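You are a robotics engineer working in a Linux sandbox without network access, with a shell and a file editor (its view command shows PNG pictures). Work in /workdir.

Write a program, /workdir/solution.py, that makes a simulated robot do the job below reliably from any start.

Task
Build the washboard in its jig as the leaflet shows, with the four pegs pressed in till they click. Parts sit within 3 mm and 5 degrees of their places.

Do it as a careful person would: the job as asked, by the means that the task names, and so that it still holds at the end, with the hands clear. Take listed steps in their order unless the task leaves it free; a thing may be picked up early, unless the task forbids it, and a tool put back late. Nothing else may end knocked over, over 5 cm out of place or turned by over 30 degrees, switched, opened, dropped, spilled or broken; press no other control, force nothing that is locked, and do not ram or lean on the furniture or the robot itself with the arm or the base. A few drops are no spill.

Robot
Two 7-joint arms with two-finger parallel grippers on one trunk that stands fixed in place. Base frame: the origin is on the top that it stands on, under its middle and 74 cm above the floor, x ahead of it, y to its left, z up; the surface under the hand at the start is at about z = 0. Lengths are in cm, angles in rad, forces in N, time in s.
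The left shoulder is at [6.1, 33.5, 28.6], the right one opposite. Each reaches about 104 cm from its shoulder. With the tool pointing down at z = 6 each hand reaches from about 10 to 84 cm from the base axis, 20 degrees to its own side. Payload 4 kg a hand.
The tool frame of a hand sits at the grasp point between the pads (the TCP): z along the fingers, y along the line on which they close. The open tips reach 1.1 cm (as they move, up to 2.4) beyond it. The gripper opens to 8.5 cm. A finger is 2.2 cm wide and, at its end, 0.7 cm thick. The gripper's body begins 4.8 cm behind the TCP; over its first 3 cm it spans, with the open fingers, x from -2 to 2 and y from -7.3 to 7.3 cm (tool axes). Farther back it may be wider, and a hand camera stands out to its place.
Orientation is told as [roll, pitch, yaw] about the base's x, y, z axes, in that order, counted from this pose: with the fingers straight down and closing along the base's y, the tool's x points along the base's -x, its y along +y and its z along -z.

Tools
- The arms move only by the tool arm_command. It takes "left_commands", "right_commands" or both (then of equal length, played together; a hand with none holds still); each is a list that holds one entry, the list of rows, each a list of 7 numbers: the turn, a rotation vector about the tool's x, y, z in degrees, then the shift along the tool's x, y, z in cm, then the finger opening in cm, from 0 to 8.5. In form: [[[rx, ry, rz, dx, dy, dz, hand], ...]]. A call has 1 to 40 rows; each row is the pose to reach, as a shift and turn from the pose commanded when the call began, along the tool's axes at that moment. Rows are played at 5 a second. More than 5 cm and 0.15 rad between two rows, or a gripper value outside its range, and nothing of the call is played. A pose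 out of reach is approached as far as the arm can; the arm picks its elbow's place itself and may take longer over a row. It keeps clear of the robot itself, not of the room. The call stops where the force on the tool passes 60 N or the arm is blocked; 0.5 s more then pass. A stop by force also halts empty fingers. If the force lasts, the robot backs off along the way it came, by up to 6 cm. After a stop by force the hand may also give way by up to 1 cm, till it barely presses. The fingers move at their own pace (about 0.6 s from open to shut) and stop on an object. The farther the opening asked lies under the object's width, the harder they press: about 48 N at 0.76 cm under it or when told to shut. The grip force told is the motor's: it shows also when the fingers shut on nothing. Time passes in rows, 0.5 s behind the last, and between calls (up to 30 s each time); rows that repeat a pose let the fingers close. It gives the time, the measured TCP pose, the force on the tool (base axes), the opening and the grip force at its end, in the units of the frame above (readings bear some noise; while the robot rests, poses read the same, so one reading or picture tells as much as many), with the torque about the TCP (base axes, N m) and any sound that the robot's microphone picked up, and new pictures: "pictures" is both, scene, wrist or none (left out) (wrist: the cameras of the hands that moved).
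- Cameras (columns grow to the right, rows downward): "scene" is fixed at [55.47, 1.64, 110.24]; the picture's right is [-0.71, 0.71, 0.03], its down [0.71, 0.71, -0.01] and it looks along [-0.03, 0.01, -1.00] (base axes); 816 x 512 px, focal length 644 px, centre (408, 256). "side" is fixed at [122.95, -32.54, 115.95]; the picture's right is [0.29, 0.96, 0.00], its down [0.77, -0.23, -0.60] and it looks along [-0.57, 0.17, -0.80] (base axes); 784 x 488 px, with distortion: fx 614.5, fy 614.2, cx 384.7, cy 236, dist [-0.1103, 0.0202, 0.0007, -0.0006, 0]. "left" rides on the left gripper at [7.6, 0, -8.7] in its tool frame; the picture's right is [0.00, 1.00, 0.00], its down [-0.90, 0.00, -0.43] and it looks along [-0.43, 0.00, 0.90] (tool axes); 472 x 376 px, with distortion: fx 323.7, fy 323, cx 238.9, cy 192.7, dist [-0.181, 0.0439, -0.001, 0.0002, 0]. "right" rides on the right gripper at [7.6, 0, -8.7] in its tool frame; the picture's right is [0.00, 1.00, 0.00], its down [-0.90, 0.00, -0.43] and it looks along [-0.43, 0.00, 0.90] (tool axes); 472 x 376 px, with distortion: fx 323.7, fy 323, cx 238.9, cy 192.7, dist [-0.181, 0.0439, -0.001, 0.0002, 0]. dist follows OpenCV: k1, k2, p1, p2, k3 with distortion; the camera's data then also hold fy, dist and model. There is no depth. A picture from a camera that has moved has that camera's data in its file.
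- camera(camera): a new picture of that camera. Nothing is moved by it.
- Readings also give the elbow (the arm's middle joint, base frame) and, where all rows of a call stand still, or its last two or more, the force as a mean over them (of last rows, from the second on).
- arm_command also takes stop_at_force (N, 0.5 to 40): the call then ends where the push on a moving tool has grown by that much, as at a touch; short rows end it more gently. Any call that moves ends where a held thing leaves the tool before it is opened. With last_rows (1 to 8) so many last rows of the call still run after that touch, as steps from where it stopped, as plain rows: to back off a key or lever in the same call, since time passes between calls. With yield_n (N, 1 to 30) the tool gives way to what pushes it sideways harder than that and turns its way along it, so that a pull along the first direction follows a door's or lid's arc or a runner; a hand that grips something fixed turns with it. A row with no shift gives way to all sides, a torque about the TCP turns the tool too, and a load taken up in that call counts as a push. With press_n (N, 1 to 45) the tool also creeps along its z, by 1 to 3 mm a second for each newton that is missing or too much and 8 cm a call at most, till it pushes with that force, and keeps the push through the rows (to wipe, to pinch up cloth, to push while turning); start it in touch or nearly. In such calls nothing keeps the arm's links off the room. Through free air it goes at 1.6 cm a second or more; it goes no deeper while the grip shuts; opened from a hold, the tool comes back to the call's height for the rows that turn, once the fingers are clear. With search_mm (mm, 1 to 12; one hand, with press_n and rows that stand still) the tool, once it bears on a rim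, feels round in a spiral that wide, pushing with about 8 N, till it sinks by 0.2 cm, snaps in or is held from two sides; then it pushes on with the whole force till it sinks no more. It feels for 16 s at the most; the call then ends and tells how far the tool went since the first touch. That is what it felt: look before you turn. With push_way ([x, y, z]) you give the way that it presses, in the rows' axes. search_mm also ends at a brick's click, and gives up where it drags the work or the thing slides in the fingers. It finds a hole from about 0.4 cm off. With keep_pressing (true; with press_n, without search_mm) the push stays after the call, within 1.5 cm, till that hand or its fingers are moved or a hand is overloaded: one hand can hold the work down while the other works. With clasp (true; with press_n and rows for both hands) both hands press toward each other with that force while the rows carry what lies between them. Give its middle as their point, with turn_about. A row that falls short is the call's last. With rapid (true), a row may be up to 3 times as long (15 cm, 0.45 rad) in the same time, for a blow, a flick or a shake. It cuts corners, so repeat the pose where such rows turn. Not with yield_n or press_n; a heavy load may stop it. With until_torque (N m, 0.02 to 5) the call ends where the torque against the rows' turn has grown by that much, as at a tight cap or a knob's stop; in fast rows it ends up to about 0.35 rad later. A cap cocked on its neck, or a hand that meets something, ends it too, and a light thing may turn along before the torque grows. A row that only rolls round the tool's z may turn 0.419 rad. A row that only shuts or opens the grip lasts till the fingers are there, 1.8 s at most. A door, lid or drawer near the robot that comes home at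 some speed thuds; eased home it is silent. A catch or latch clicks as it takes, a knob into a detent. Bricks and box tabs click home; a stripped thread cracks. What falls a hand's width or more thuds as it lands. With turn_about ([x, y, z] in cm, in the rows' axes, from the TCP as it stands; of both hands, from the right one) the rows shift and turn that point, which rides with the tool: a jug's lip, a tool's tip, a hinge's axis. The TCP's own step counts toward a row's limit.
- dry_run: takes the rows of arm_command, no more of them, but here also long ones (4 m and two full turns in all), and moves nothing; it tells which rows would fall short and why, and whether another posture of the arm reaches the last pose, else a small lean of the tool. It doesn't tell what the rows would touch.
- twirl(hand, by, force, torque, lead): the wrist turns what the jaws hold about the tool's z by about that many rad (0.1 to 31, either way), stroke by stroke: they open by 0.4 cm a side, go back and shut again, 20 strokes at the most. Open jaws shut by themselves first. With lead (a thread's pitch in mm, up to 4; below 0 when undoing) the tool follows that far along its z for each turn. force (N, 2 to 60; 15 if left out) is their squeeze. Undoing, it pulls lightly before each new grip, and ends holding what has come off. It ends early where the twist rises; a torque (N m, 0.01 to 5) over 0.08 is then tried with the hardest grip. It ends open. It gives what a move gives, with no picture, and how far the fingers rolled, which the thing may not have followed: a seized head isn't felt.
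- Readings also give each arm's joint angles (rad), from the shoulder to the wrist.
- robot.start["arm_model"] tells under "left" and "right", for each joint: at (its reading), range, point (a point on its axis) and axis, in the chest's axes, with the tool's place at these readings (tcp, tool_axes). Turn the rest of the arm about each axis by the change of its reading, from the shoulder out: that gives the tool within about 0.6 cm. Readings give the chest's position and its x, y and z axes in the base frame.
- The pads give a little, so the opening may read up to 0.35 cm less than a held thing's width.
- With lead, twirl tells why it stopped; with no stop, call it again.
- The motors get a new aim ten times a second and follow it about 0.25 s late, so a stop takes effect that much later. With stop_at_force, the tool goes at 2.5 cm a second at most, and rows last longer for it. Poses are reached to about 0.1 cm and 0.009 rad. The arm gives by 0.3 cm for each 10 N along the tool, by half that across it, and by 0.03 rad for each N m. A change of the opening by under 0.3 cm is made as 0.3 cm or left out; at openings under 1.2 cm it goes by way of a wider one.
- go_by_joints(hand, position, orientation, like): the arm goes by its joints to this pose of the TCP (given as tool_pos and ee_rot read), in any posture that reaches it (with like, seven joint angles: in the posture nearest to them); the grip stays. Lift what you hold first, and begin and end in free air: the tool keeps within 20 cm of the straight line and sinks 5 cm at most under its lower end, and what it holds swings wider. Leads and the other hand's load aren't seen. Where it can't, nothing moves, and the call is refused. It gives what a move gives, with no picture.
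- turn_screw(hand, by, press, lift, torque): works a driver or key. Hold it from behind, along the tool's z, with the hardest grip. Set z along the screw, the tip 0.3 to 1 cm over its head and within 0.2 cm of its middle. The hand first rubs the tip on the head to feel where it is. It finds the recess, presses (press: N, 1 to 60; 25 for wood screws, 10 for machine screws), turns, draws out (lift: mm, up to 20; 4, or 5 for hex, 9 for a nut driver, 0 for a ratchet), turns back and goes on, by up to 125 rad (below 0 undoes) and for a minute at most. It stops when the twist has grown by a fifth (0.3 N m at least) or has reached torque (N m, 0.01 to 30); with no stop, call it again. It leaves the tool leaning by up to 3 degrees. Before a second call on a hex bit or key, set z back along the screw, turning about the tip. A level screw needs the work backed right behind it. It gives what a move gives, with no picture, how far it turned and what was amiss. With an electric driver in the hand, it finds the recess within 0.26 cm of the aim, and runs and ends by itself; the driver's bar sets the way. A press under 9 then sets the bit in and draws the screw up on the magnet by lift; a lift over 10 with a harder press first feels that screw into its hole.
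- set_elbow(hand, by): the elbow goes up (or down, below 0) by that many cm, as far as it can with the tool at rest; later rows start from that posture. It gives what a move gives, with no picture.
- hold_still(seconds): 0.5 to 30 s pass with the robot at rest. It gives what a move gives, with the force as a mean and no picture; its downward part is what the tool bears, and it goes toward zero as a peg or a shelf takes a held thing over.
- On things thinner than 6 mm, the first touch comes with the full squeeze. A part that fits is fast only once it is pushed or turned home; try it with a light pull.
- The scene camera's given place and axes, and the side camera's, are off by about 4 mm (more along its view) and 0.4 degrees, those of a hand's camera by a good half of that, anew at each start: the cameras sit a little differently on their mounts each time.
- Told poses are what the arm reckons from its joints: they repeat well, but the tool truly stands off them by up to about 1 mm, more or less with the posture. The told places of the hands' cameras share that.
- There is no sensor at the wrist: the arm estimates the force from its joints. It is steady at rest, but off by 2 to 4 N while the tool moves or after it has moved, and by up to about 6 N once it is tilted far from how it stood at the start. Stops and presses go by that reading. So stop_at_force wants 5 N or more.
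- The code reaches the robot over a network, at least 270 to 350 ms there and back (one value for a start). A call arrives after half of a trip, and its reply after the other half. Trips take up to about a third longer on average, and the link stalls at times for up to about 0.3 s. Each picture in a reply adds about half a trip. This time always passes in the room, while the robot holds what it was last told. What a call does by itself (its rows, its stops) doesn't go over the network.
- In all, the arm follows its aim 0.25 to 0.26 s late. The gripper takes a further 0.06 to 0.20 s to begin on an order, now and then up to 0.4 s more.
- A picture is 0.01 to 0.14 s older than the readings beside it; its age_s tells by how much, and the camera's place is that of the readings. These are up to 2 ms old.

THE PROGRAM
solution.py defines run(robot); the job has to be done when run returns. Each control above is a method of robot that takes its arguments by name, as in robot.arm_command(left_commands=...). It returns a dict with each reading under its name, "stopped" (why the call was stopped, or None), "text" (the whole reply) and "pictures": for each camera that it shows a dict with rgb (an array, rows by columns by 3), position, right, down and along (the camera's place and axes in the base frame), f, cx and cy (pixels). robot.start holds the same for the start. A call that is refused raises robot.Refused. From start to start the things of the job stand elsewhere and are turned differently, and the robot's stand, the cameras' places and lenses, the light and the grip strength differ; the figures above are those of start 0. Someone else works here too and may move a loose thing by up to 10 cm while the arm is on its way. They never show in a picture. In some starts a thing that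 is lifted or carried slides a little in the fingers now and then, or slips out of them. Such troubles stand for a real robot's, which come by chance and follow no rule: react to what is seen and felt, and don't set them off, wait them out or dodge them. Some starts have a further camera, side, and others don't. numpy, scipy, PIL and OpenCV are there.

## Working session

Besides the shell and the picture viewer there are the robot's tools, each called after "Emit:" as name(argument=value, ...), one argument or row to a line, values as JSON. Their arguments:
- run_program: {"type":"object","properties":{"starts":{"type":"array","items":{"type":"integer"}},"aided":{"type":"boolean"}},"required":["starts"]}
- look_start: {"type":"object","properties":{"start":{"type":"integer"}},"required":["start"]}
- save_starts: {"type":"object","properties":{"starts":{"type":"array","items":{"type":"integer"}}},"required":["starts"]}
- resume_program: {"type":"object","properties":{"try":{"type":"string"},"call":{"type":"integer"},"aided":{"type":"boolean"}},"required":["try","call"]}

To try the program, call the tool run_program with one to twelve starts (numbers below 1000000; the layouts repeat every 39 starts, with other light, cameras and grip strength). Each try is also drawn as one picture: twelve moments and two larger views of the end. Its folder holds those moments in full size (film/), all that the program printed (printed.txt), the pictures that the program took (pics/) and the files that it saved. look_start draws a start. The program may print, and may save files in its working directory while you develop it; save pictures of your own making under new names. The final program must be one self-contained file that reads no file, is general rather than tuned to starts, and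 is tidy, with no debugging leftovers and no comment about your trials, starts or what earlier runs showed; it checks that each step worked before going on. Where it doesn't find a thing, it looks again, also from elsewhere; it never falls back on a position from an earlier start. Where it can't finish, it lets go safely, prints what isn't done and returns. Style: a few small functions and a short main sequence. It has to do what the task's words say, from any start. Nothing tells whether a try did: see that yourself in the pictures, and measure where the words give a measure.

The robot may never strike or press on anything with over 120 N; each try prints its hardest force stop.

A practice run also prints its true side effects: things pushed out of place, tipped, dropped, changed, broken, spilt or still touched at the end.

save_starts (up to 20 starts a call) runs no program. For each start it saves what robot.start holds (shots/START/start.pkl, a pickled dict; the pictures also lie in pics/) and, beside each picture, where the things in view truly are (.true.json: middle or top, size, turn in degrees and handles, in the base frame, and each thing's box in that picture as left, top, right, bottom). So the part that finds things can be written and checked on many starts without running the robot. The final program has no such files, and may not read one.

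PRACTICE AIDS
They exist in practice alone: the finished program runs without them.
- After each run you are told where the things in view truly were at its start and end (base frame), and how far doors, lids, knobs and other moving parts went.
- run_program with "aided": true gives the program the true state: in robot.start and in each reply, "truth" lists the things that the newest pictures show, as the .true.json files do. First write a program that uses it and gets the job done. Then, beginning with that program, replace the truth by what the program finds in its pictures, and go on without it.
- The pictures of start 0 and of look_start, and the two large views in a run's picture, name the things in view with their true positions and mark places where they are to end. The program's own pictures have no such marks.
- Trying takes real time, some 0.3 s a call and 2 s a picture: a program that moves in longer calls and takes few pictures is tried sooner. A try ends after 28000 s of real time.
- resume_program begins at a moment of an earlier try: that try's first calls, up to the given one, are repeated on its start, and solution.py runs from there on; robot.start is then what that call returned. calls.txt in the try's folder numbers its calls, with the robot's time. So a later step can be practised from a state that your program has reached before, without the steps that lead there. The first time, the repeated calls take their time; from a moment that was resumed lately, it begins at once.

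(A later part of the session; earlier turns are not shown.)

Emit:
run_program(
  starts=[12,0,7,22,6,5,17,11],
)

```text
start 12: the program ran to its end; ended at 1015 s after 526 calls; force stops 0; side effects: none; picture: runs/022_start12/film.png
truly, at the start (base frame, cm): washboard jig middle [46.0, -3.0, 1.0], turned 90.0 degrees; washboard leg middle [65.5, -0.6, 1.8], turned 90.0 degrees; washboard leg middle [58.9, -0.6, 1.8], turned 90.0 degrees; washboard rail middle [59.1, -36.2, 9.4], turned 90.0 degrees; washboard rail middle [52.7, -36.2, 9.4], turned 90.0 degrees; washboard rail middle [46.3, -36.2, 9.4], turned 90.0 degrees; washboard rail middle [39.9, -36.2, 9.4], turned 90.0 degrees; head board middle [52.3, 29.6, 7.3], turned 95.0 degrees; ribbed panel middle [44.1, 28.9, 7.3], turned 95.0 degrees; peg middle [59.1, -29.4, 2.2], turned 90.0 degrees; peg middle [52.7, -29.4, 2.2], turned 90.0 degrees; peg middle [46.3, -29.4, 2.2], turned 90.0 degrees; peg middle [39.9, -29.4, 2.2], turned 90.0 degrees; washboard leaflet middle [20.3, -3.7, 13.3], turned 102.0 degrees; rail board middle [49.5, -33.0, 1.5], turned 90.0 degrees; leg board middle [62.2, -0.6, 0.4], turned 90.0 degrees
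truly, at the end (base frame, cm): washboard jig middle [46.0, -3.0, 1.0], turned 90.0 degrees; washboard leg middle [65.5, -0.6, 1.8], turned 90.0 degrees; washboard leg middle [46.0, -3.1, 2.0], turned 90.0 degrees; washboard rail middle [45.9, -11.1, 9.5], turned 89.0 degrees; washboard rail middle [45.9, -18.3, 9.5], turned 90.0 degrees; washboard rail middle [46.0, -6.1, 9.5], turned -90.0 degrees; washboard rail middle [46.0, 7.4, 9.5], turned -90.0 degrees; head board middle [45.9, -14.8, 9.5], turned 90.0 degrees; ribbed panel middle [40.4, 28.7, 2.5], turned 95.0 degrees; peg middle [59.0, -29.4, 2.2], turned 90.0 degrees; peg middle [52.6, -29.4, 2.2], turned 90.0 degrees; peg middle [46.2, -29.4, 2.2], turned 90.0 degrees; peg middle [39.8, -29.4, 2.2], turned 90.0 degrees; rail board middle [49.4, -33.0, 1.5], turned 90.0 degrees; panel board middle [48.4, 29.3, 1.6], turned 95.0 degrees
the rail has turned in the hand
the rail has turned in the hand
the ribbed panel has turned in the hand
the ribbed panel is not where it was

start 0: the program crashed; ended at 1487 s after 755 calls; force stops 0; side effects: none; picture: runs/022_start0/film.png
truly, at the start (base frame, cm): washboard jig middle [41.7, -5.0, 1.0], turned 135.0 degrees; washboard leg middle [53.8, 9.5, 1.8], turned 131.0 degrees; washboard leg middle [48.8, 5.2, 1.8], turned 131.0 degrees; washboard rail middle [74.5, -19.2, 9.4], turned 135.0 degrees; washboard rail middle [69.9, -23.7, 9.4], turned 135.0 degrees; washboard rail middle [65.4, -28.2, 9.4], turned 135.0 degrees; washboard rail middle [60.9, -32.7, 9.4], turned 135.0 degrees; head board middle [23.5, 22.6, 7.3], turned 141.0 degrees; ribbed panel middle [18.3, 16.2, 7.3], turned 141.0 degrees; peg middle [69.9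, -18.6, 1.8], turned -152.0 degrees; peg middle [65.1, -18.9, 2.2], turned 135.0 degrees; peg middle [69.3, -31.4, 1.0], turned 0.0 degrees; peg middle [56.1, -27.9, 2.2], turned 135.0 degrees; leg board middle [51.3, 7.3, 0.4], turned 131.0 degrees; washboard leaflet middle [27.7, -22.8, 13.3], turned 131.0 degrees; rail board middle [65.4, -23.7, 1.5], turned 135.0 degrees
truly, at the end (base frame, cm): washboard jig middle [41.7, -5.0, 1.0], turned 135.0 degrees; washboard leg middle [41.8, -5.0, 2.0], turned 135.0 degrees; washboard leg middle [41.9, -5.0, 17.0], turned 135.0 degrees; washboard rail middle [34.5, 2.5, 9.5], turned 135.0 degrees; washboard rail middle [44.0, -7.1, 9.5], turned -45.0 degrees; washboard rail middle [52.6, -15.7, 9.5], turned 135.0 degrees; washboard rail middle [47.5, -10.6, 9.5], turned 135.0 degrees; head board middle [50.2, -13.2, 9.5], turned 135.0 degrees; ribbed panel middle [39.3, -2.3, 9.5], turned 135.0 degrees; peg middle [70.1, -19.0, 1.8], turned -66.0 degrees; peg middle [65.1, -18.9, 2.2], turned 135.0 degrees; peg middle [69.3, -31.4, 1.0], turned 0.0 degrees; peg middle [56.1, -27.9, 2.2], turned 135.0 degrees; washboard leaflet middle [27.7, -22.8, 13.3], turned 131.0 degrees
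e 1320, in build
    find_pegs(bench)
    ~~~~~~~~~^^^^^^^
  File "solution.py", line 1449, in find_pegs
    checkpoint(bench);print('#### find_pegs');_find_pegs(bench);checkpoint(bench)
                                              ~~~~~~~~~~^^^^^^^
  File "solution.py", line 1209, in find_pegs
    pose, support = peg_at(look_around(bench, spot, bench.arms), spot, bench.boxes())
                           ~~~~~~~~~~~^^^^^^^^^^^^^^^^^^^^^^^^^
  File "solution.py", line 1058, in look_around
    return bench.views_from(arm, poses[[int(len(poses) * share) for share in (0.2, 0.5, 0.8)]])
           ~~~~~~~~~~~~~~~~^^^^^^^^^^^^^^^^^^^^^^^^^^^^^^^^^^^^^^^^^^^^^^^^^^^^^^^^^^^^^^^^^^^^
  File "solution.py", line 916, in views_from
    self.travel(arm, tries[free][0])
    ~~~~~~~~~~~^^^^^^^^^^^^^^^^^^^^^
  File "solution.py", line 907, in travel
    arm.travel(pose, self.solids(arm))
    ~~~~~~~~~~^^^^^^^^^^^^^^^^^^^^^^^^
  File "solution.py", line 643, in travel
    self.arrive(poses)
    ~~~~~~~~~~~^^^^^^^
  File "solution.py", line 626, in arrive
    raise Stuck(f"the {self.hand} arm was stopped on its way: {self.reply['stopped'] or 'out of reach'}")
<run_path>.Stuck: the left arm was stopped on its way: out of reach

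During handling of the above exception, another exception occurred:

Traceback (most recent call last):
  File "solution.py", line 1351, in run
    back_off(bench)
    ~~~~~~~~^^^^^^^
  File "solution.py", line 1332, in back_off
    arm.play(line(arm.aim, arm.raised(arm.aim, max(0, 30 - arm.aim[2, 3])), 2))
    ~~~~~~~~^^^^^^^^^^^^^^^^^^^^^^^^^^^^^^^^^^^^^^^^^^^^^^^^^^^^^^^^^^^^^^^^^^^
  File "solution.py", line 1368, in _logplay
    try: ok=_play(self,poses,**o)
            ~~~~~^^^^^^^^^^^^^^^^
  File "solution.py", line 611, in play
    self.reply = self.robot.arm_command(**{f"{self.hand}_commands": [rows]}, **options)
                 ~~~~~~~~~~~~~~~~~~~~~~^^^^^^^^^^^^^^^^^^^^^^^^^^^^^^^^^^^^^^^^^^^^^^^^
  File "solution.py", line 1395, in g
    s.n+=1;return f(*a,**kw)
                  ~^^^^^^^^^
Refused: 8.52 is not a number from 0 to 8.5

start 7: the program crashed; ended at 421 s after 217 calls; force stops 0; side effects: none; picture: runs/022_start7/film.png
truly, at the start (base frame, cm): washboard jig middle [46.0, -3.0, 1.0], turned 90.0 degrees; washboard leg middle [67.0, 0.1, 1.7], turned 86.0 degrees; washboard leg middle [57.1, -2.7, 1.8], turned 94.0 degrees; washboard rail middle [59.1, -37.7, 9.4], turned 88.0 degrees; washboard rail middle [52.7, -37.6, 9.4], turned 88.0 degrees; washboard rail middle [46.3, -37.4, 9.4], turned 88.0 degrees; washboard rail middle [39.9, -37.2, 9.4], turned 88.0 degrees; head board middle [52.2, 29.0, 7.3], turned 90.0 degrees; ribbed panel middle [44.0, 29.0, 7.3], turned 90.0 degrees; peg middle [57.1, -30.6, 1.8], turned -117.0 degrees; peg middle [62.9, -39.2, 1.0], turned -162.0 degrees; peg middle [36.5, -23.7, 1.0], turned -90.0 degrees; peg middle [40.1, -30.4, 2.2], turned 88.0 degrees; washboard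 leaflet middle [19.3, -4.3, 13.3], turned 94.0 degrees; rail board middle [49.6, -34.3, 1.5], turned 88.0 degrees; leg board middle [60.4, -2.4, 0.4], turned 94.0 degrees
truly, at the end (base frame, cm): washboard jig middle [46.0, -3.0, 1.0], turned 90.0 degrees; washboard leg middle [67.0, 0.1, 1.7], turned 86.0 degrees; washboard leg middle [46.1, -2.9, 2.0], turned 90.0 degrees; washboard rail middle [46.1, -10.9, 9.5], turned 90.0 degrees; washboard rail middle [46.1, -18.1, 9.5], turned 90.0 degrees; washboard rail middle [46.1, -5.9, 9.5], turned -90.0 degrees; washboard rail middle [46.1, 7.6, 9.5], turned -90.0 degrees; head board middle [54.5, 17.6, 1.1], turned -3.0 degrees; ribbed panel middle [44.0, 29.0, 7.3], turned 90.0 degrees; peg middle [56.7, -30.4, 1.8], turned 152.0 degrees; peg middle [62.9, -39.2, 1.0], turned -162.0 degrees; peg middle [36.5, -23.7, 1.0], turned -90.0 degrees; peg middle [40.1, -30.4, 2.2], turned 88.0 degrees; panel board middle [48.0, 29.0, 1.6], turned 90.0 degrees; rail board middle [49.6, -34.3, 1.5], turned 88.0 degrees; leg board middle [60.4, -2.4, 0.4], turned 94.0 degrees
n.py", line 1416, in put_in
    checkpoint(bench);print('#### put_in',seat.kind);return _put_in(bench,seat,*a,**k)
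                                                            ~~~~~~~^^^^^^^^^^^^^^^^^^^
  File "solution.py", line 1186, in put_in
    insert(bench, arm, seat, way)
    ~~~~~~^^^^^^^^^^^^^^^^^^^^^^^
  File "solution.py", line 1148, in insert
    views = look_at_seat(bench, arm, seat, tool(0))
  File "solution.py", line 1068, in look_at_seat
    return [view for by in shifts for view in look_over(bench, arm, frame(by) @ tool, height)]
                                              ~~~~~~~~~^^^^^^^^^^^^^^^^^^^^^^^^^^^^^^^^^^^^^^
  File "solution.py", line 1043, in look_over
    return bench.views_from(arm, sorted(sides, key=lambda side: distance(side, arm.aim)))
           ~~~~~~~~~~~~~~~~^^^^^^^^^^^^^^^^^^^^^^^^^^^^^^^^^^^^^^^^^^^^^^^^^^^^^^^^^^^^^^
  File "solution.py", line 916, in views_from
    self.travel(arm, tries[free][0])
    ~~~~~~~~~~~^^^^^^^^^^^^^^^^^^^^^
  File "solution.py", line 907, in travel
    arm.travel(pose, self.solids(arm))
    ~~~~~~~~~~^^^^^^^^^^^^^^^^^^^^^^^^
  File "solution.py", line 643, in travel
    self.arrive(poses)
    ~~~~~~~~~~~^^^^^^^
  File "solution.py", line 625, in arrive
    if not self.play([*poses, poses[-1]]):
           ~~~~~~~~~^^^^^^^^^^^^^^^^^^^^^
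  File "solution.py", line 1374, in _logplay
    if isinstance(ok,Stuck): raise ok
                             ^^^^^^^^
  File "solution.py", line 1368, in _logplay
    try: ok=_play(self,poses,**o)
            ~~~~~^^^^^^^^^^^^^^^^
  File "solution.py", line 618, in play
    raise Stuck(f"the {lost.kind} slipped out of the hand")
<run_path>.Stuck: the head board slipped out of the hand

During handling of the above exception, another exception occurred:

Traceback (most recent call last):
  File "solution.py", line 1351, in run
    back_off(bench)
    ~~~~~~~~^^^^^^^
  File "solution.py", line 1333, in back_off
    bench.rest(arm)
    ~~~~~~~~~~^^^^^
  File "solution.py", line 900, in rest
    arm.travel(self.lookout(arm, 0), self.solids(arm))
    ~~~~~~~~~~^^^^^^^^^^^^^^^^^^^^^^^^^^^^^^^^^^^^^^^^
  File "solution.py", line 642, in travel
    raise Stuck(f"the {self.hand} arm has no free way")
<run_path>.Stuck: the left arm has no free way

start 22: the program ran to its end; ended at 614 s after 267 calls; force stops 0; side effects: none; picture: runs/022_start22/film.png
truly, at the start (base frame, cm): washboard jig middle [46.0, -3.0, 1.0], turned 90.0 degrees; washboard leg middle [66.4, 4.9, 1.4], turned -91.0 degrees; washboard leg middle [60.7, -2.0, 1.8], turned -89.0 degrees; washboard rail middle [59.1, -36.2, 9.4], turned 90.0 degrees; washboard rail middle [52.7, -36.2, 9.4], turned 90.0 degrees; washboard rail middle [46.3, -36.2, 9.4], turned 90.0 degrees; washboard rail middle [39.9, -36.2, 9.4], turned 90.0 degrees; head board middle [52.2, 29.0, 7.3], turned 90.0 degrees; ribbed panel middle [44.0, 29.0, 7.3], turned 90.0 degrees; peg middle [59.1, -29.4, 2.2], turned 90.0 degrees; peg middle [55.6, -26.9, 1.8], turned -4.0 degrees; peg middle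 [50.7, -24.7, 0.9], turned 64.0 degrees; peg middle [39.9, -29.4, 2.2], turned 90.0 degrees; rail board middle [49.5, -33.0, 1.5], turned 90.0 degrees; washboard leaflet middle [21.5, -4.8, 13.3], turned 85.0 degrees; leg board middle [58.8, 0.3, 0.4], turned 91.0 degrees
truly, at the end (base frame, cm): washboard jig middle [46.0, -3.0, 1.0], turned 90.0 degrees; washboard leg middle [66.4, 4.9, 1.4], turned -91.0 degrees; washboard leg middle [45.9, -2.9, 2.0], turned 90.0 degrees; washboard rail middle [45.9, -10.9, 9.5], turned 90.0 degrees; washboard rail middle [45.9, -18.1, 9.5], turned 90.0 degrees; washboard rail middle [46.2, -36.1, 9.4], turned 90.0 degrees; washboard rail middle [39.9, -36.2, 9.4], turned 90.0 degrees; head board middle [52.2, 29.0, 7.3], turned 90.0 degrees; ribbed panel middle [44.0, 29.0, 7.3], turned 90.0 degrees; peg middle [59.1, -29.4, 2.2], turned 90.0 degrees; peg middle [55.6, -27.4, 1.8], turned -90.0 degrees; peg middle [50.7, -24.7, 0.9], turned 64.0 degrees; peg middle [39.9, -29.4, 2.2], turned 90.0 degrees; rail board middle [49.5, -33.0, 1.5], turned 90.0 degrees; panel board middle [48.0, 29.0, 1.6], turned 90.0 degrees
the leg slipped out of the hand
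the leg did not come up with the hand
the leg did not come up with the hand
the rail did not come up with the hand

start 6: the program crashed; ended at 1042 s after 528 calls; force stops 2, the hardest at 66 N; side effects: none; picture: runs/022_start6/film.png
truly, at the start (base frame, cm): washboard jig middle [45.2, -1.9, 1.0], turned 96.0 degrees; washboard leg middle [66.1, -2.9, 1.8], turned 94.0 degrees; washboard leg middle [59.5, -3.4, 1.8], turned 94.0 degrees; washboard rail middle [59.1, -36.2, 9.4], turned 90.0 degrees; washboard rail middle [52.7, -36.2, 9.4], turned 90.0 degrees; washboard rail middle [46.3, -36.2, 9.4], turned 90.0 degrees; washboard rail middle [39.9, -36.2, 9.4], turned 90.0 degrees; head board middle [51.9, 28.7, 7.3], turned 84.0 degrees; ribbed panel middle [43.7, 29.6, 7.3], turned 84.0 degrees; peg middle [59.1, -29.4, 2.2], turned 90.0 degrees; peg middle [52.7, -29.4, 2.2], turned 90.0 degrees; peg middle [46.3, -29.4, 2.2], turned 90.0 degrees; peg middle [39.9, -29.4, 2.2], turned 90.0 degrees; leg board middle [62.8, -3.1, 0.4], turned 94.0 degrees; rail board middle [49.5, -33.0, 1.5], turned 90.0 degrees; washboard leaflet middle [21.6, 3.9, 13.3], turned 79.0 degrees
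truly, at the end (base frame, cm): washboard jig middle [45.2, -1.9, 1.0], turned 96.0 degrees; washboard leg middle [45.2, -2.0, 17.0], turned 96.0 degrees; washboard leg middle [45.2, -2.0, 2.0], turned 96.0 degrees; washboard rail middle [46.8, -17.1, 9.5], turned 96.0 degrees; washboard rail middle [46.0, -9.9, 9.5], turned 96.0 degrees; washboard rail middle [45.5, -5.0, 9.5], turned -84.0 degrees; washboard rail middle [44.1, 8.5, 9.5], turned 96.0 degrees; head board middle [46.4, -13.6, 9.5], turned 96.0 degrees; ribbed panel middle [44.8, 1.7, 9.5], turned 96.0 degrees; peg middle [59.1, -29.4, 2.2], turned 90.0 degrees; peg middle [52.7, -29.4, 2.2], turned 90.0 degrees; peg middle [46.3, -29.4, 2.2], turned 90.0 degrees; peg middle [39.9, -29.4, 2.2], turned 90.0 degrees; pen pot middle [0.0, -53.0, 4.9], turned 110.0 degrees; panel board middle [47.7, 29.2, 1.6], turned 84.0 degrees
ot, bench.arms), spot, bench.boxes())
                           ~~~~~~~~~~~^^^^^^^^^^^^^^^^^^^^^^^^^
  File "solution.py", line 1055, in look_around
    return look_around(bench, point, bench.arms, away + 6) if away < 30 else []
           ~~~~~~~~~~~^^^^^^^^^^^^^^^^^^^^^^^^^^^^^^^^^^^^
  File "solution.py", line 1055, in look_around
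    return look_around(bench, point, bench.arms, away + 6) if away < 30 else []
           ~~~~~~~~~~~^^^^^^^^^^^^^^^^^^^^^^^^^^^^^^^^^^^^
  File "solution.py", line 1058, in look_around
    return bench.views_from(arm, poses[[int(len(poses) * share) for share in (0.2, 0.5, 0.8)]])
           ~~~~~~~~~~~~~~~~^^^^^^^^^^^^^^^^^^^^^^^^^^^^^^^^^^^^^^^^^^^^^^^^^^^^^^^^^^^^^^^^^^^^
  File "solution.py", line 916, in views_from
    self.travel(arm, tries[free][0])
    ~~~~~~~~~~~^^^^^^^^^^^^^^^^^^^^^
  File "solution.py", line 907, in travel
    arm.travel(pose, self.solids(arm))
    ~~~~~~~~~~^^^^^^^^^^^^^^^^^^^^^^^^
  File "solution.py", line 643, in travel
    self.arrive(poses)
    ~~~~~~~~~~~^^^^^^^
  File "solution.py", line 626, in arrive
    raise Stuck(f"the {self.hand} arm was stopped on its way: {self.reply['stopped'] or 'out of reach'}")
<run_path>.Stuck: the right arm was stopped on its way: stopped in row 7 (right hand): the force on the tool passed its limit at 63 N (the readings are from after the stop); the commanded pose is now the measured one

During handling of the above exception, another exception occurred:

Traceback (most recent call last):
  File "solution.py", line 1351, in run
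    back_off(bench)
    ~~~~~~~~^^^^^^^
  File "solution.py", line 1333, in back_off
    bench.rest(arm)
    ~~~~~~~~~~^^^^^
  File "solution.py", line 900, in rest
    arm.travel(self.lookout(arm, 0), self.solids(arm))
    ~~~~~~~~~~^^^^^^^^^^^^^^^^^^^^^^^^^^^^^^^^^^^^^^^^
  File "solution.py", line 643, in travel
    self.arrive(poses)
    ~~~~~~~~~~~^^^^^^^
  File "solution.py", line 626, in arrive
    raise Stuck(f"the {self.hand} arm was stopped on its way: {self.reply['stopped'] or 'out of reach'}")
<run_path>.Stuck: the right arm was stopped on its way: stopped in row 10 (right hand): the force on the tool passed its limit at 66 N (the readings are from after the stop); the commanded pose is now the measured one

start 5: the program crashed; ended at 1005 s after 523 calls; force stops 0; side effects: none; picture: runs/022_start5/film.png
truly, at the start (base frame, cm): washboard jig middle [41.7, -5.0, 1.0], turned 135.0 degrees; washboard leg middle [57.7, 7.3, 1.8], turned 132.0 degrees; washboard leg middle [52.8, 2.9, 1.8], turned 132.0 degrees; washboard rail middle [74.5, -19.2, 9.4], turned 135.0 degrees; washboard rail middle [69.9, -23.7, 9.4], turned 135.0 degrees; washboard rail middle [65.4, -28.2, 9.4], turned 135.0 degrees; washboard rail middle [60.9, -32.7, 9.4], turned 135.0 degrees; head board middle [23.5, 22.1, 7.3], turned 135.0 degrees; ribbed panel middle [17.7, 16.3, 7.3], turned 135.0 degrees; peg middle [69.6, -14.4, 2.2], turned 135.0 degrees; peg middle [62.6, -14.7, 1.2], turned 165.0 degrees; peg middle [53.1, -30.7, 1.0], turned -67.0 degrees; peg middle [56.1, -27.9, 2.2], turned 135.0 degrees; leg board middle [55.3, 5.1, 0.4], turned 132.0 degrees; pen pot middle [44.5, -72.8, 4.9], turned 155.0 degrees; rail board middle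 [65.4, -23.7, 1.5], turned 135.0 degrees
truly, at the end (base frame, cm): washboard jig middle [41.7, -5.0, 1.0], turned 135.0 degrees; washboard leg middle [41.7, -5.1, 17.0], turned 135.0 degrees; washboard leg middle [41.7, -5.1, 2.0], turned 135.0 degrees; washboard rail middle [34.3, 2.3, 9.5], turned 135.0 degrees; washboard rail middle [43.9, -7.3, 9.5], turned -45.0 degrees; washboard rail middle [52.5, -15.9, 9.5], turned 135.0 degrees; washboard rail middle [47.4, -10.8, 9.5], turned 135.0 degrees; head board middle [49.9, -13.4, 9.5], turned 135.0 degrees; ribbed panel middle [39.0, -2.5, 9.5], turned -45.0 degrees; peg middle [69.7, -14.4, 2.2], turned 135.0 degrees; peg middle [62.6, -14.7, 1.2], turned 165.0 degrees; peg middle [53.1, -30.7, 1.0], turned -67.0 degrees; peg middle [56.1, -27.9, 2.2], turned 135.0 degrees; washboard leaflet middle [22.0, -18.6, 13.3], turned 150.0 degrees
e 1320, in build
    find_pegs(bench)
    ~~~~~~~~~^^^^^^^
  File "solution.py", line 1449, in find_pegs
    checkpoint(bench);print('#### find_pegs');_find_pegs(bench);checkpoint(bench)
                                              ~~~~~~~~~~^^^^^^^
  File "solution.py", line 1209, in find_pegs
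    pose, support = peg_at(look_around(bench, spot, bench.arms), spot, bench.boxes())
                           ~~~~~~~~~~~^^^^^^^^^^^^^^^^^^^^^^^^^
  File "solution.py", line 1058, in look_around
    return bench.views_from(arm, poses[[int(len(poses) * share) for share in (0.2, 0.5, 0.8)]])
           ~~~~~~~~~~~~~~~~^^^^^^^^^^^^^^^^^^^^^^^^^^^^^^^^^^^^^^^^^^^^^^^^^^^^^^^^^^^^^^^^^^^^
  File "solution.py", line 916, in views_from
    self.travel(arm, tries[free][0])
    ~~~~~~~~~~~^^^^^^^^^^^^^^^^^^^^^
  File "solution.py", line 907, in travel
    arm.travel(pose, self.solids(arm))
    ~~~~~~~~~~^^^^^^^^^^^^^^^^^^^^^^^^
  File "solution.py", line 643, in travel
    self.arrive(poses)
    ~~~~~~~~~~~^^^^^^^
  File "solution.py", line 626, in arrive
    raise Stuck(f"the {self.hand} arm was stopped on its way: {self.reply['stopped'] or 'out of reach'}")
<run_path>.Stuck: the left arm was stopped on its way: out of reach

During handling of the above exception, another exception occurred:

Traceback (most recent call last):
  File "solution.py", line 1351, in run
    back_off(bench)
    ~~~~~~~~^^^^^^^
  File "solution.py", line 1332, in back_off
    arm.play(line(arm.aim, arm.raised(arm.aim, max(0, 30 - arm.aim[2, 3])), 2))
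    ~~~~~~~~^^^^^^^^^^^^^^^^^^^^^^^^^^^^^^^^^^^^^^^^^^^^^^^^^^^^^^^^^^^^^^^^^^^
  File "solution.py", line 1368, in _logplay
    try: ok=_play(self,poses,**o)
            ~~~~~^^^^^^^^^^^^^^^^
  File "solution.py", line 611, in play
    self.reply = self.robot.arm_command(**{f"{self.hand}_commands": [rows]}, **options)
                 ~~~~~~~~~~~~~~~~~~~~~~^^^^^^^^^^^^^^^^^^^^^^^^^^^^^^^^^^^^^^^^^^^^^^^^
  File "solution.py", line 1395, in g
    s.n+=1;return f(*a,**kw)
                  ~^^^^^^^^^
Refused: 8.53 is not a number from 0 to 8.5

start 17: the program crashed; ended at 1095 s after 523 calls; force stops 2, the hardest at 74 N; side effects: none; picture: runs/022_start17/film.png
truly, at the start (base frame, cm): washboard jig middle [46.0, -3.0, 1.0], turned 90.0 degrees; washboard leg middle [65.3, -4.2, 1.8], turned 87.0 degrees; washboard leg middle [58.7, -3.8, 1.8], turned 87.0 degrees; washboard rail middle [59.1, -36.2, 9.4], turned 90.0 degrees; washboard rail middle [52.7, -36.2, 9.4], turned 90.0 degrees; washboard rail middle [46.3, -36.2, 9.4], turned 90.0 degrees; washboard rail middle [39.9, -36.2, 9.4], turned 90.0 degrees; head board middle [52.2, 29.0, 7.3], turned 90.0 degrees; ribbed panel middle [44.0, 29.0, 7.3], turned 90.0 degrees; peg middle [61.0, -31.8, 1.8], turned 105.0 degrees; peg middle [54.1, -25.4, 1.2], turned 101.0 degrees; peg middle [44.7, -41.1, 1.0], turned 76.0 degrees; peg middle [39.9, -29.4, 2.2], turned 90.0 degrees; leg board middle [62.0, -4.0, 0.4], turned 87.0 degrees; washboard leaflet middle [22.0, 3.4, 13.3], turned 89.0 degrees; rail board middle [49.5, -33.0, 1.5], turned 90.0 degrees
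truly, at the end (base frame, cm): washboard jig middle [46.0, -3.0, 1.0], turned 90.0 degrees; washboard leg middle [45.9, -2.9, 17.0], turned 90.0 degrees; washboard leg middle [45.9, -3.0, 2.0], turned 90.0 degrees; washboard rail middle [45.9, -10.9, 9.5], turned 90.0 degrees; washboard rail middle [45.9, -18.1, 9.5], turned 91.0 degrees; washboard rail middle [45.9, -6.0, 9.5], turned -90.0 degrees; washboard rail middle [45.9, 7.6, 9.5], turned -90.0 degrees; head board middle [45.8, -14.5, 9.5], turned 90.0 degrees; ribbed panel middle [45.9, 0.8, 9.5], turned 90.0 degrees; peg middle [60.5, -32.0, 1.8], turned -166.0 degrees; peg middle [54.1, -25.4, 1.2], turned 101.0 degrees; peg middle [44.7, -41.1, 1.0], turned 76.0 degrees; peg middle [39.9, -29.4, 2.2], turned 90.0 degrees; pen pot middle [0.0, -53.0, 4.9], turned 110.0 degrees; panel board middle [47.9, 29.0, 1.6], turned 90.0 degrees
1209, in find_pegs
    pose, support = peg_at(look_around(bench, spot, bench.arms), spot, bench.boxes())
                           ~~~~~~~~~~~^^^^^^^^^^^^^^^^^^^^^^^^^
  File "solution.py", line 1055, in look_around
    return look_around(bench, point, bench.arms, away + 6) if away < 30 else []
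           ~~~~~~~~~~~^^^^^^^^^^^^^^^^^^^^^^^^^^^^^^^^^^^^
  File "solution.py", line 1055, in look_around
    return look_around(bench, point, bench.arms, away + 6) if away < 30 else []
           ~~~~~~~~~~~^^^^^^^^^^^^^^^^^^^^^^^^^^^^^^^^^^^^
  File "solution.py", line 1058, in look_around
    return bench.views_from(arm, poses[[int(len(poses) * share) for share in (0.2, 0.5, 0.8)]])
           ~~~~~~~~~~~~~~~~^^^^^^^^^^^^^^^^^^^^^^^^^^^^^^^^^^^^^^^^^^^^^^^^^^^^^^^^^^^^^^^^^^^^
  File "solution.py", line 916, in views_from
    self.travel(arm, tries[free][0])
    ~~~~~~~~~~~^^^^^^^^^^^^^^^^^^^^^
  File "solution.py", line 907, in travel
    arm.travel(pose, self.solids(arm))
    ~~~~~~~~~~^^^^^^^^^^^^^^^^^^^^^^^^
  File "solution.py", line 643, in travel
    self.arrive(poses)
    ~~~~~~~~~~~^^^^^^^
  File "solution.py", line 626, in arrive
    raise Stuck(f"the {self.hand} arm was stopped on its way: {self.reply['stopped'] or 'out of reach'}")
<run_path>.Stuck: the right arm was stopped on its way: stopped in row 5 (right hand): the force on the tool passed its limit at 74 N (the readings are from after the stop); the commanded pose is now the measured one

During handling of the above exception, another exception occurred:

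Traceback (most recent call last):
  File "solution.py", line 1351, in run
    back_off(bench)
    ~~~~~~~~^^^^^^^
  File "solution.py", line 1333, in back_off
    bench.rest(arm)
    ~~~~~~~~~~^^^^^
  File "solution.py", line 900, in rest
    arm.travel(self.lookout(arm, 0), self.solids(arm))
    ~~~~~~~~~~^^^^^^^^^^^^^^^^^^^^^^^^^^^^^^^^^^^^^^^^
  File "solution.py", line 643, in travel
    self.arrive(poses)
    ~~~~~~~~~~~^^^^^^^
  File "solution.py", line 626, in arrive
    raise Stuck(f"the {self.hand} arm was stopped on its way: {self.reply['stopped'] or 'out of reach'}")
<run_path>.Stuck: the right arm was stopped on its way: stopped in row 9 (right hand): the arm was blocked; the commanded pose is now the measured one

start 11: the program crashed; ended at 1759 s after 1014 calls; force stops 0; side effects: none; picture: runs/022_start11/film.png
truly, at the start (base frame, cm): washboard jig middle [45.1, -4.6, 1.0], turned -101.0 degrees; washboard leg middle [65.8, -3.3, 1.8], turned 85.0 degrees; washboard leg middle [59.2, -2.8, 1.8], turned 85.0 degrees; washboard rail middle [59.1, -36.2, 9.4], turned 90.0 degrees; washboard rail middle [52.7, -36.2, 9.4], turned 90.0 degrees; washboard rail middle [46.3, -36.2, 9.4], turned 90.0 degrees; washboard rail middle [39.9, -36.2, 9.4], turned 90.0 degrees; head board middle [52.3, 29.0, 7.3], turned 96.0 degrees; ribbed panel middle [44.1, 28.1, 7.3], turned 96.0 degrees; peg middle [56.7, -29.6, 1.8], turned -178.0 degrees; peg middle [56.9, -44.0, 1.0], turned 40.0 degrees; peg middle [35.4, -29.3, 1.0], turned 35.0 degrees; peg middle [39.9, -29.4, 2.2], turned 90.0 degrees; rail board middle [49.5, -33.0, 1.5], turned 90.0 degrees; washboard leaflet middle [20.7, -2.6, 13.3], turned 98.0 degrees;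 leg board middle [62.5, -3.0, 0.4], turned 85.0 degrees
truly, at the end (base frame, cm): washboard jig middle [45.1, -4.6, 1.0], turned -101.0 degrees; washboard leg middle [45.2, -4.4, 17.0], turned -100.0 degrees; washboard leg middle [45.2, -4.5, 2.0], turned -101.0 degrees; washboard rail middle [46.7, 3.4, 9.5], turned -100.0 degrees; washboard rail middle [48.0, 10.5, 9.5], turned -100.0 degrees; washboard rail middle [45.8, -1.5, 9.5], turned 79.0 degrees; washboard rail middle [43.3, -14.8, 9.5], turned -101.0 degrees; head board middle [47.4, 6.9, 9.5], turned 80.0 degrees; ribbed panel middle [44.6, -8.1, 9.5], turned -100.0 degrees; peg middle [56.3, -29.9, 1.8], turned -136.0 degrees; peg middle [56.9, -44.0, 1.0], turned 40.0 degrees; peg middle [35.4, -29.3, 1.0], turned 35.0 degrees; peg middle [39.9, -29.4, 2.2], turned 90.0 degrees; rail board middle [49.5, -33.0, 1.5], turned 90.0 degrees; panel board middle [48.1, 28.6, 1.6], turned 96.0 degrees; leg board middle [62.5, -3.0, 0.4], turned 85.0 degrees
nt(bench);print('#### find_pegs');_find_pegs(bench);checkpoint(bench)
                                              ~~~~~~~~~~^^^^^^^
  File "solution.py", line 1209, in find_pegs
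    pose, support = peg_at(look_around(bench, spot, bench.arms), spot, bench.boxes())
                           ~~~~~~~~~~~^^^^^^^^^^^^^^^^^^^^^^^^^
  File "solution.py", line 1058, in look_around
    return bench.views_from(arm, poses[[int(len(poses) * share) for share in (0.2, 0.5, 0.8)]])
           ~~~~~~~~~~~~~~~~^^^^^^^^^^^^^^^^^^^^^^^^^^^^^^^^^^^^^^^^^^^^^^^^^^^^^^^^^^^^^^^^^^^^
  File "solution.py", line 916, in views_from
    self.travel(arm, tries[free][0])
    ~~~~~~~~~~~^^^^^^^^^^^^^^^^^^^^^
  File "solution.py", line 907, in travel
    arm.travel(pose, self.solids(arm))
    ~~~~~~~~~~^^^^^^^^^^^^^^^^^^^^^^^^
  File "solution.py", line 643, in travel
    self.arrive(poses)
    ~~~~~~~~~~~^^^^^^^
  File "solution.py", line 626, in arrive
    raise Stuck(f"the {self.hand} arm was stopped on its way: {self.reply['stopped'] or 'out of reach'}")
<run_path>.Stuck: the right arm was stopped on its way: stopped in row 13 (right hand): the arm was blocked (upper arm on something outside); the commanded pose is now the measured one

During handling of the above exception, another exception occurred:

Traceback (most recent call last):
  File "solution.py", line 1351, in run
    back_off(bench)
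    ~~~~~~~~^^^^^^^
  File "solution.py", line 1332, in back_off
    arm.play(line(arm.aim, arm.raised(arm.aim, max(0, 30 - arm.aim[2, 3])), 2))
    ~~~~~~~~^^^^^^^^^^^^^^^^^^^^^^^^^^^^^^^^^^^^^^^^^^^^^^^^^^^^^^^^^^^^^^^^^^^
  File "solution.py", line 1368, in _logplay
    try: ok=_play(self,poses,**o)
            ~~~~~^^^^^^^^^^^^^^^^
  File "solution.py", line 611, in play
    self.reply = self.robot.arm_command(**{f"{self.hand}_commands": [rows]}, **options)
                 ~~~~~~~~~~~~~~~~~~~~~~^^^^^^^^^^^^^^^^^^^^^^^^^^^^^^^^^^^^^^^^^^^^^^^^
  File "solution.py", line 1395, in g
    s.n+=1;return f(*a,**kw)
                  ~^^^^^^^^^
Refused: 8.52 is not a number from 0 to 8.5
```

```bash
cd /workdir
for s in 12; do grep -n -B7 -A3 "has turned" runs/022_start$s/log.txt | sed 's/T\[[^]]*\] //; s/q3=.*//' | cut -c1-170; done
```

```text
115-    fit#24 rail INHAND  views [41] sup 0.77 -> [58.91 -36.23 13.45 | -0.3 -0.3 90.0] delta [0.06 0.00 -0.07 | 0.0 -0.1 0.0]
116-  t239 r n15 [49.87 -11.06 21.38 | lean -0.2 -0.1 yaw 89.9] err[-0.06 0.02 0.05|0.4 0.1 -0.2] F[-1.0, 0.1, -0.9] gap 2.40/36 
117-  t242 r n7 [41.92 -11.08 21.36 | lean -0.3 0.3 yaw 89.4] err[0.01 -0.03 0.07|-0.0 0.2 0.3] F[0.7, -0.2, 0.9] gap 2.40/36 
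118-    fit#25 leg  views [42, 43] sup 0.77 -> [45.90 -3.13 2.00 | -0.0 -0.0 89.6] delta [-0.04 0.02 0.00 | -0.0 0.0 -0.1]
119-    fit#26 rail INHAND  views [44] sup 0.87 -> [41.83 -11.13 16.35 | -0.0 0.2 89.5] delta [0.01 -0.00 -0.01 | -0.0 -0.0 0.0]
120-  t245 r n6 [45.87 -11.14 17.24 | lean -0.2 0.0 yaw 89.4] err[0.01 -0.02 -0.02|0.2 0.0 0.2] F[0.6, -1.8, 0.4] gap 2.40/36 
121-    fit#27 rail INHAND  views [45] sup 0.37 -> [45.77 -11.19 12.22 | -0.1 -0.1 89.4] delta [-0.01 0.01 0.01 | -0.0 0.0 0.0]
122:the rail has turned in the hand
123-  t251 r n24 [55.00 -36.19 21.85 | lean -0.0 0.2 yaw 90.0] err[-0.01 -0.01 0.08|-0.1 -0.2 -0.1] F[-0.2, -1.6, 0.2] gap 2.40/36 
124-  t254 r n7 [63.03 -36.18 21.90 | lean -0.0 0.2 yaw 90.1] err[-0.03 -0.04 0.03|-0.1 -0.2 -0.2] F[0.0, -1.4, 0.3] gap 2.40/36 
125-    fit#28 rail INHAND  views [48] sup 0.86 -> [62.92 -36.22 16.89 | 0.2 -0.1 90.0] delta [-0.00 0.00 0.00 | -0.1 -0.0 0.0]
--
250-    fit#62 rail INHAND  views [91] sup 0.70 -> [39.70 -36.15 9.39 | -0.3 -0.3 90.0] delta [-0.06 0.01 -0.00 | 0.5 0.0 -0.0]
251-  t447 r n8 [39.72 -36.16 18.54 | lean -0.3 -0.0 yaw 90.0] err[-0.01 0.06 -0.01|-0.1 0.2 -0.2] F[0.6, -0.7, 0.7] gap 2.40/35 
252-    fit#63 rail INHAND  views [92] sup 0.72 -> [39.63 -36.17 13.42 | -0.3 -0.4 90.0] delta [0.05 0.02 -0.07 | 0.1 -0.0 -0.0]
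253-  t456 r n29 [42.00 7.41 21.50 | lean 0.5 -0.6 yaw -90.1] err[0.03 -0.02 -0.02|0.0 0.2 -0.0] F[0.3, -2.5, 0.9] gap 2.40/36 
254-  t458 r n7 [50.02 7.34 21.44 | lean 0.4 -0.6 yaw -90.1] err[-0.02 -0.00 0.04|0.0 0.1 -0.0] F[-1.9, -1.5, -0.1] gap 2.40/35 
255-    fit#64 leg  views [93, 94] sup 0.73 -> [46.05 -3.14 2.00 | -0.0 -0.0 89.9] delta [0.02 -0.03 0.00 | 0.0 -0.0 -0.0]
256-    fit#65 rail INHAND  views [95] sup 0.30 -> [50.12 7.27 16.41 | 0.2 0.0 -90.1] delta [0.03 -0.01 -0.05 | -0.1 -0.0 0.0]
257:the rail has turned in the hand
258-  t469 r n37 [43.75 -36.18 22.09 | lean -0.6 0.5 yaw 90.1] err[-0.03 0.05 -0.11|0.0 0.2 -0.2] F[0.6, -0.7, 1.0] gap 2.40/36 
259-  t471 r n7 [35.79 -36.22 22.03 | lean -0.6 0.6 yaw 89.6] err[0.04 0.01 -0.05|-0.0 0.2 0.2] F[-0.1, -0.6, -0.6] gap 2.40/35 
260-    fit#66 rail INHAND  views [98] sup 0.66 -> [35.66 -36.28 16.91 | -0.1 0.4 89.6] delta [0.00 -0.00 -0.00 | -0.1 0.0 0.0]
--
506-  t839 l n5 [41.95 -2.22 32.57 | lean 4.0 -0.3 yaw 89.6] err[0.06 0.05 0.07|0.1 -0.4 0.2] F[1.6, -1.1, -0.9] gap 0.59/35 
507-  t842 l n7 [49.96 -2.24 32.63 | lean 3.9 -0.0 yaw 89.5] err[0.05 0.04 0.01|-0.1 -0.3 0.3] F[1.0, 0.5, -0.6] gap 0.59/35 
508-  t845 l n9 [50.01 11.29 32.62 | lean 4.0 -0.0 yaw 89.5] err[0.02 0.02 0.03|-0.1 -0.4 0.3] F[0.5, -1.3, -0.6] gap 0.59/34 
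509-  t848 l n7 [42.03 11.33 32.67 | lean 3.8 -0.3 yaw 90.0] err[0.01 0.00 -0.02|0.2 -0.2 -0.2] F[0.7, -2.1, -1.3] gap 0.59/35 
510-    fit#120 rail  views [168, 169, 170, 171] sup 0.90 -> [45.98 -6.16 9.50 | -0.0 -0.0 89.9] delta [0.02 0.01 -0.00 | -0.0 -0.0 0.1]
511-    fit#121 rail  views [168, 169, 170, 171] sup 0.93 -> [46.03 7.33 9.50 | -0.0 -0.0 90.3] delta [-0.01 -0.01 0.00 | -0.0 0.0 0.0]
512-    fit#122 ribbed panel INHAND  views [172] sup 0.33 -> [42.05 9.86 27.32 | -6.2 5.9 90.2] delta [0.88 0.02 -0.03 | 0.0 8.0 -0.3]
513:the ribbed panel has turned in the hand
514-  t853 l n16 [40.05 29.04 18.03 | lean 3.6 -1.5 yaw 95.2] err[0.07 0.02 0.06|-0.2 0.2 -0.0] F[0.5, 0.0, -0.2] gap 0.59/35 
515-  t856 l n7 [48.05 29.76 18.06 | lean 3.8 -1.7 yaw 95.2] err[0.06 -0.02 0.03|0.1 0.1 -0.0] F[-0.1, -1.0, -0.5] gap 0.59/34 
516-    fit#123 ribbed panel INHAND  views [175] sup 0.31 -> [48.33 28.38 12.73 | -8.4 4.3 94.7] delta [0.84 0.01 -0.00 | 0.3 8.2 0.1]
```

```bash
cd /workdir && grep -B3 "slipped" runs/022_start7/log.txt | sed 's/err\[[^]]*\] //; s/T\[[^]]*\] //; s/q3=[^ ]* q7=[^ ]*//' | cut -c1-260; echo; grep -B5 "slipped\|did not come" runs/022_start22/log.txt | sed 's/err\[[^]]*\] //; s/T\[[^]]*\] //; s/q3=[^ ]* q7=[^ ]*//' | cut -c1-200; echo; for s in 0 6 5 17 11; do echo "$s: $(grep -v '^ \|^==\|^##' runs/022_start$s/log.txt | tr '\n' ';') | $(grep LOWER runs/022_start$s/log.txt | awk '{printf "%s%s ", substr($2,1,2), ($0~/True/)?"+":"-"}')"; done
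```

```text
  t418 l n8 [52.51 29.01 16.78 | lean 0.1 2.0 yaw 90.1] F[0.4, -0.9, -3.1] gap 0.60/35  {'stop_at_force': 30} 
    fit#55 head board INHAND  views [81] sup 1.00 -> [52.38 29.00 11.42 | 1.9 1.4 90.1] delta [0.05 0.00 -0.09 | 0.1 -0.1 -0.1]
  t420 l n24 [52.44 29.00 30.49 | lean 0.1 2.0 yaw 90.1] F[0.3, -1.0, -0.1] gap 0.00/30   stopped in row 7 (left hand): the held thing left the tool; the commanded pose is now the measured one
the head board slipped out of the hand

  t123 l n3 [60.67 -2.20 3.45 | lean 0.1 0.0 yaw -88.7] F[-0.2, -0.3, -0.1] gap 3.20/46   
    fit#3 leg INHAND  views [14] sup 0.82 -> [60.63 -2.15 1.74 | 0.1 0.2 -88.9] delta [0.09 -0.00 0.00 | -0.0 -0.0 0.2]
  t126 l n8 [60.60 -2.15 7.45 | lean 0.1 0.0 yaw -88.7] F[-0.7, -1.6, -2.0] gap 3.20/45  {'stop_at_force': 30} 
    fit#4 leg INHAND  views [15] sup 0.48 -> [60.59 -2.15 5.75 | 0.1 -0.0 -88.9] delta [-0.04 -0.00 -0.01 | -0.1 -0.1 -0.0]
  t132 l n30 [51.22 -2.91 10.75 | lean 0.0 0.0 yaw 112.2] F[-1.1, -0.9, 0.4] gap 0.00/30   stopped in row 24 (left hand): the held thing left the tool; the commanded pose is now the measured one
the leg slipped out of the hand
--
  t234 l n8 [50.88 -3.31 8.12 | lean 2.7 -0.5 yaw 114.2] F[0.5, -1.0, 0.0] gap 3.20/46  {'stop_at_force': 30} 
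    fit#18 leg INHAND  views [30] sup 0.39 -> [50.84 -3.25 6.50 | 1.3 -3.1 114.2] delta [-0.00 -0.00 0.01 | -0.0 0.0 0.0]
  t238 l n14 [50.87 -3.28 4.09 | lean 2.7 -0.5 yaw 114.2] F[-2.2, -0.2, -0.3] gap 3.20/46  {'stop_at_force': 8} 
  t240 l n3 [50.87 -3.29 4.09 | lean 2.7 -0.5 yaw 114.2] F[-2.2, -0.4, 0.8] gap 4.40/0   
  t242 l n4 [50.83 -3.26 10.15 | lean 2.6 -0.7 yaw 114.2] F[-2.4, -0.7, -0.8] gap 4.40/0   
the leg did not come up with the hand
--
  t336 l n9 [50.83 -3.25 8.14 | lean 2.5 -0.5 yaw 114.2] F[-1.7, -2.1, -1.2] gap 3.20/46  {'stop_at_force': 30} 
    fit#32 leg INHAND  views [45] sup 0.32 -> [50.82 -3.24 6.44 | 1.5 -3.0 114.2] delta [-0.00 -0.00 0.03 | -0.0 -0.1 0.0]
  t340 l n14 [50.86 -3.25 4.11 | lean 2.5 -0.5 yaw 114.0] F[-0.6, 0.0, -0.5] gap 3.20/46  {'stop_at_force': 8} 
  t342 l n3 [50.87 -3.25 4.10 | lean 2.5 -0.5 yaw 114.2] F[-0.8, 0.0, 0.7] gap 4.40/0   
  t343 l n4 [50.76 -3.29 10.08 | lean 2.5 -0.4 yaw 114.2] F[0.4, 0.1, 0.8] gap 4.40/0   
the leg did not come up with the hand
--
  t604 r n8 [46.29 -36.09 18.52 | lean -0.1 0.1 yaw 90.4] F[0.7, -1.3, 0.0] gap 1.40/46  {'stop_at_force': 30} 
    fit#76 rail INHAND  views [99] sup 0.80 -> [46.23 -36.17 9.59 | 0.0 -0.1 90.5] delta [0.10 0.01 3.84 | -0.0 -0.3 -0.1]
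  t606 r n14 [46.31 -36.07 18.52 | lean -0.1 0.2 yaw 90.4] F[-0.1, -1.6, 1.1] gap 1.40/46  {'stop_at_force': 8} stopped in row 3 (right hand): the force on the tool changed by as much as was asked; th
  t608 r n3 [46.31 -36.06 18.52 | lean -0.1 0.2 yaw 90.4] F[0.2, -1.7, 0.5] gap 3.60/0   
  t610 r n4 [46.29 -36.16 24.55 | lean -0.1 0.2 yaw 90.4] F[-0.9, -2.0, 1.9] gap 3.60/0   
the rail did not come up with the hand

0: the left arm was stopped on its way: out of reach;the left arm was stopped on its way: out of reach;the left arm was stopped on its way: out of reach; | le+ le+ ra- ra- ra- ra+ ra+ ra- ra- ra- ra+ ra+ ra+ ra+ ra+ ra+ he+ he+ ri+ ri+ le+ le- le- le- le- le+ le- le+ le- le+ le- le- le- le+ le- le- le+ le- le- le- le+ le+ 
6: the leg slipped out of the hand;the right arm was stopped on its way: stopped in row 7 (right hand): the force on the tool passed its limit at 63 N (the readings are from after the stop); the commanded pose is now the measured one; | le+ le+ ra+ ra+ ra+ ra+ ra+ ra+ ra+ ra+ he+ he+ ri+ ri+ le+ le- le+ le- le+ le- le+ le- le+ le- le+ le- le+ le+ 
5: the left arm was stopped on its way: out of reach; | le+ le+ ra+ ra+ ra+ ra+ ra+ ra+ ra+ ra+ he+ he+ ri+ ri+ le+ le- le+ le- le+ le- le+ le- le+ le- le+ le- le+ le- le- le+ le- le+ le- le+ le+ 
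17: the right arm was stopped on its way: stopped in row 5 (right hand): the force on the tool passed its limit at 69 N (the readings are from after the stop); the commanded pose is now the measured one;the right arm was stopped on its way: stopped in row 5 (right hand): the force on the tool passed its limit at 74 N (the readings are from after the stop); the commanded pose is now the measured one; | le+ le+ ra+ ra+ ra+ ra+ ra+ ra+ ra+ ra+ he+ he+ ri+ ri+ le+ le+ 
11: the leg is not where it was;the leg does not go into its place;the right arm was stopped on its way: stopped in row 13 (right hand): the arm was blocked (upper arm on something outside); the commanded pose is now the measured one; | le+ le+ ra- ra- ra- ra- ra- ra- ra+ ra+ ra- ra+ ra+ ra+ ra+ ra+ ra- ra- ra+ ra+ he+ he+ ri+ ri+ le+ le- le+ le- le+ le- le+ le- le+ le- le- le- le+ le- le+ le- le+ le- le+ le- le+ le- le- le- le- le- le- le- le- le+ le- le+ le- le+ le- le+ le- le- le+ le+ le- le+ le- le+ le- le- le- le- le- le- le+ le- le+ le- le+ le- le+ le- le- le- le- le- le- le- le- le+ le- le+ le+ 
```

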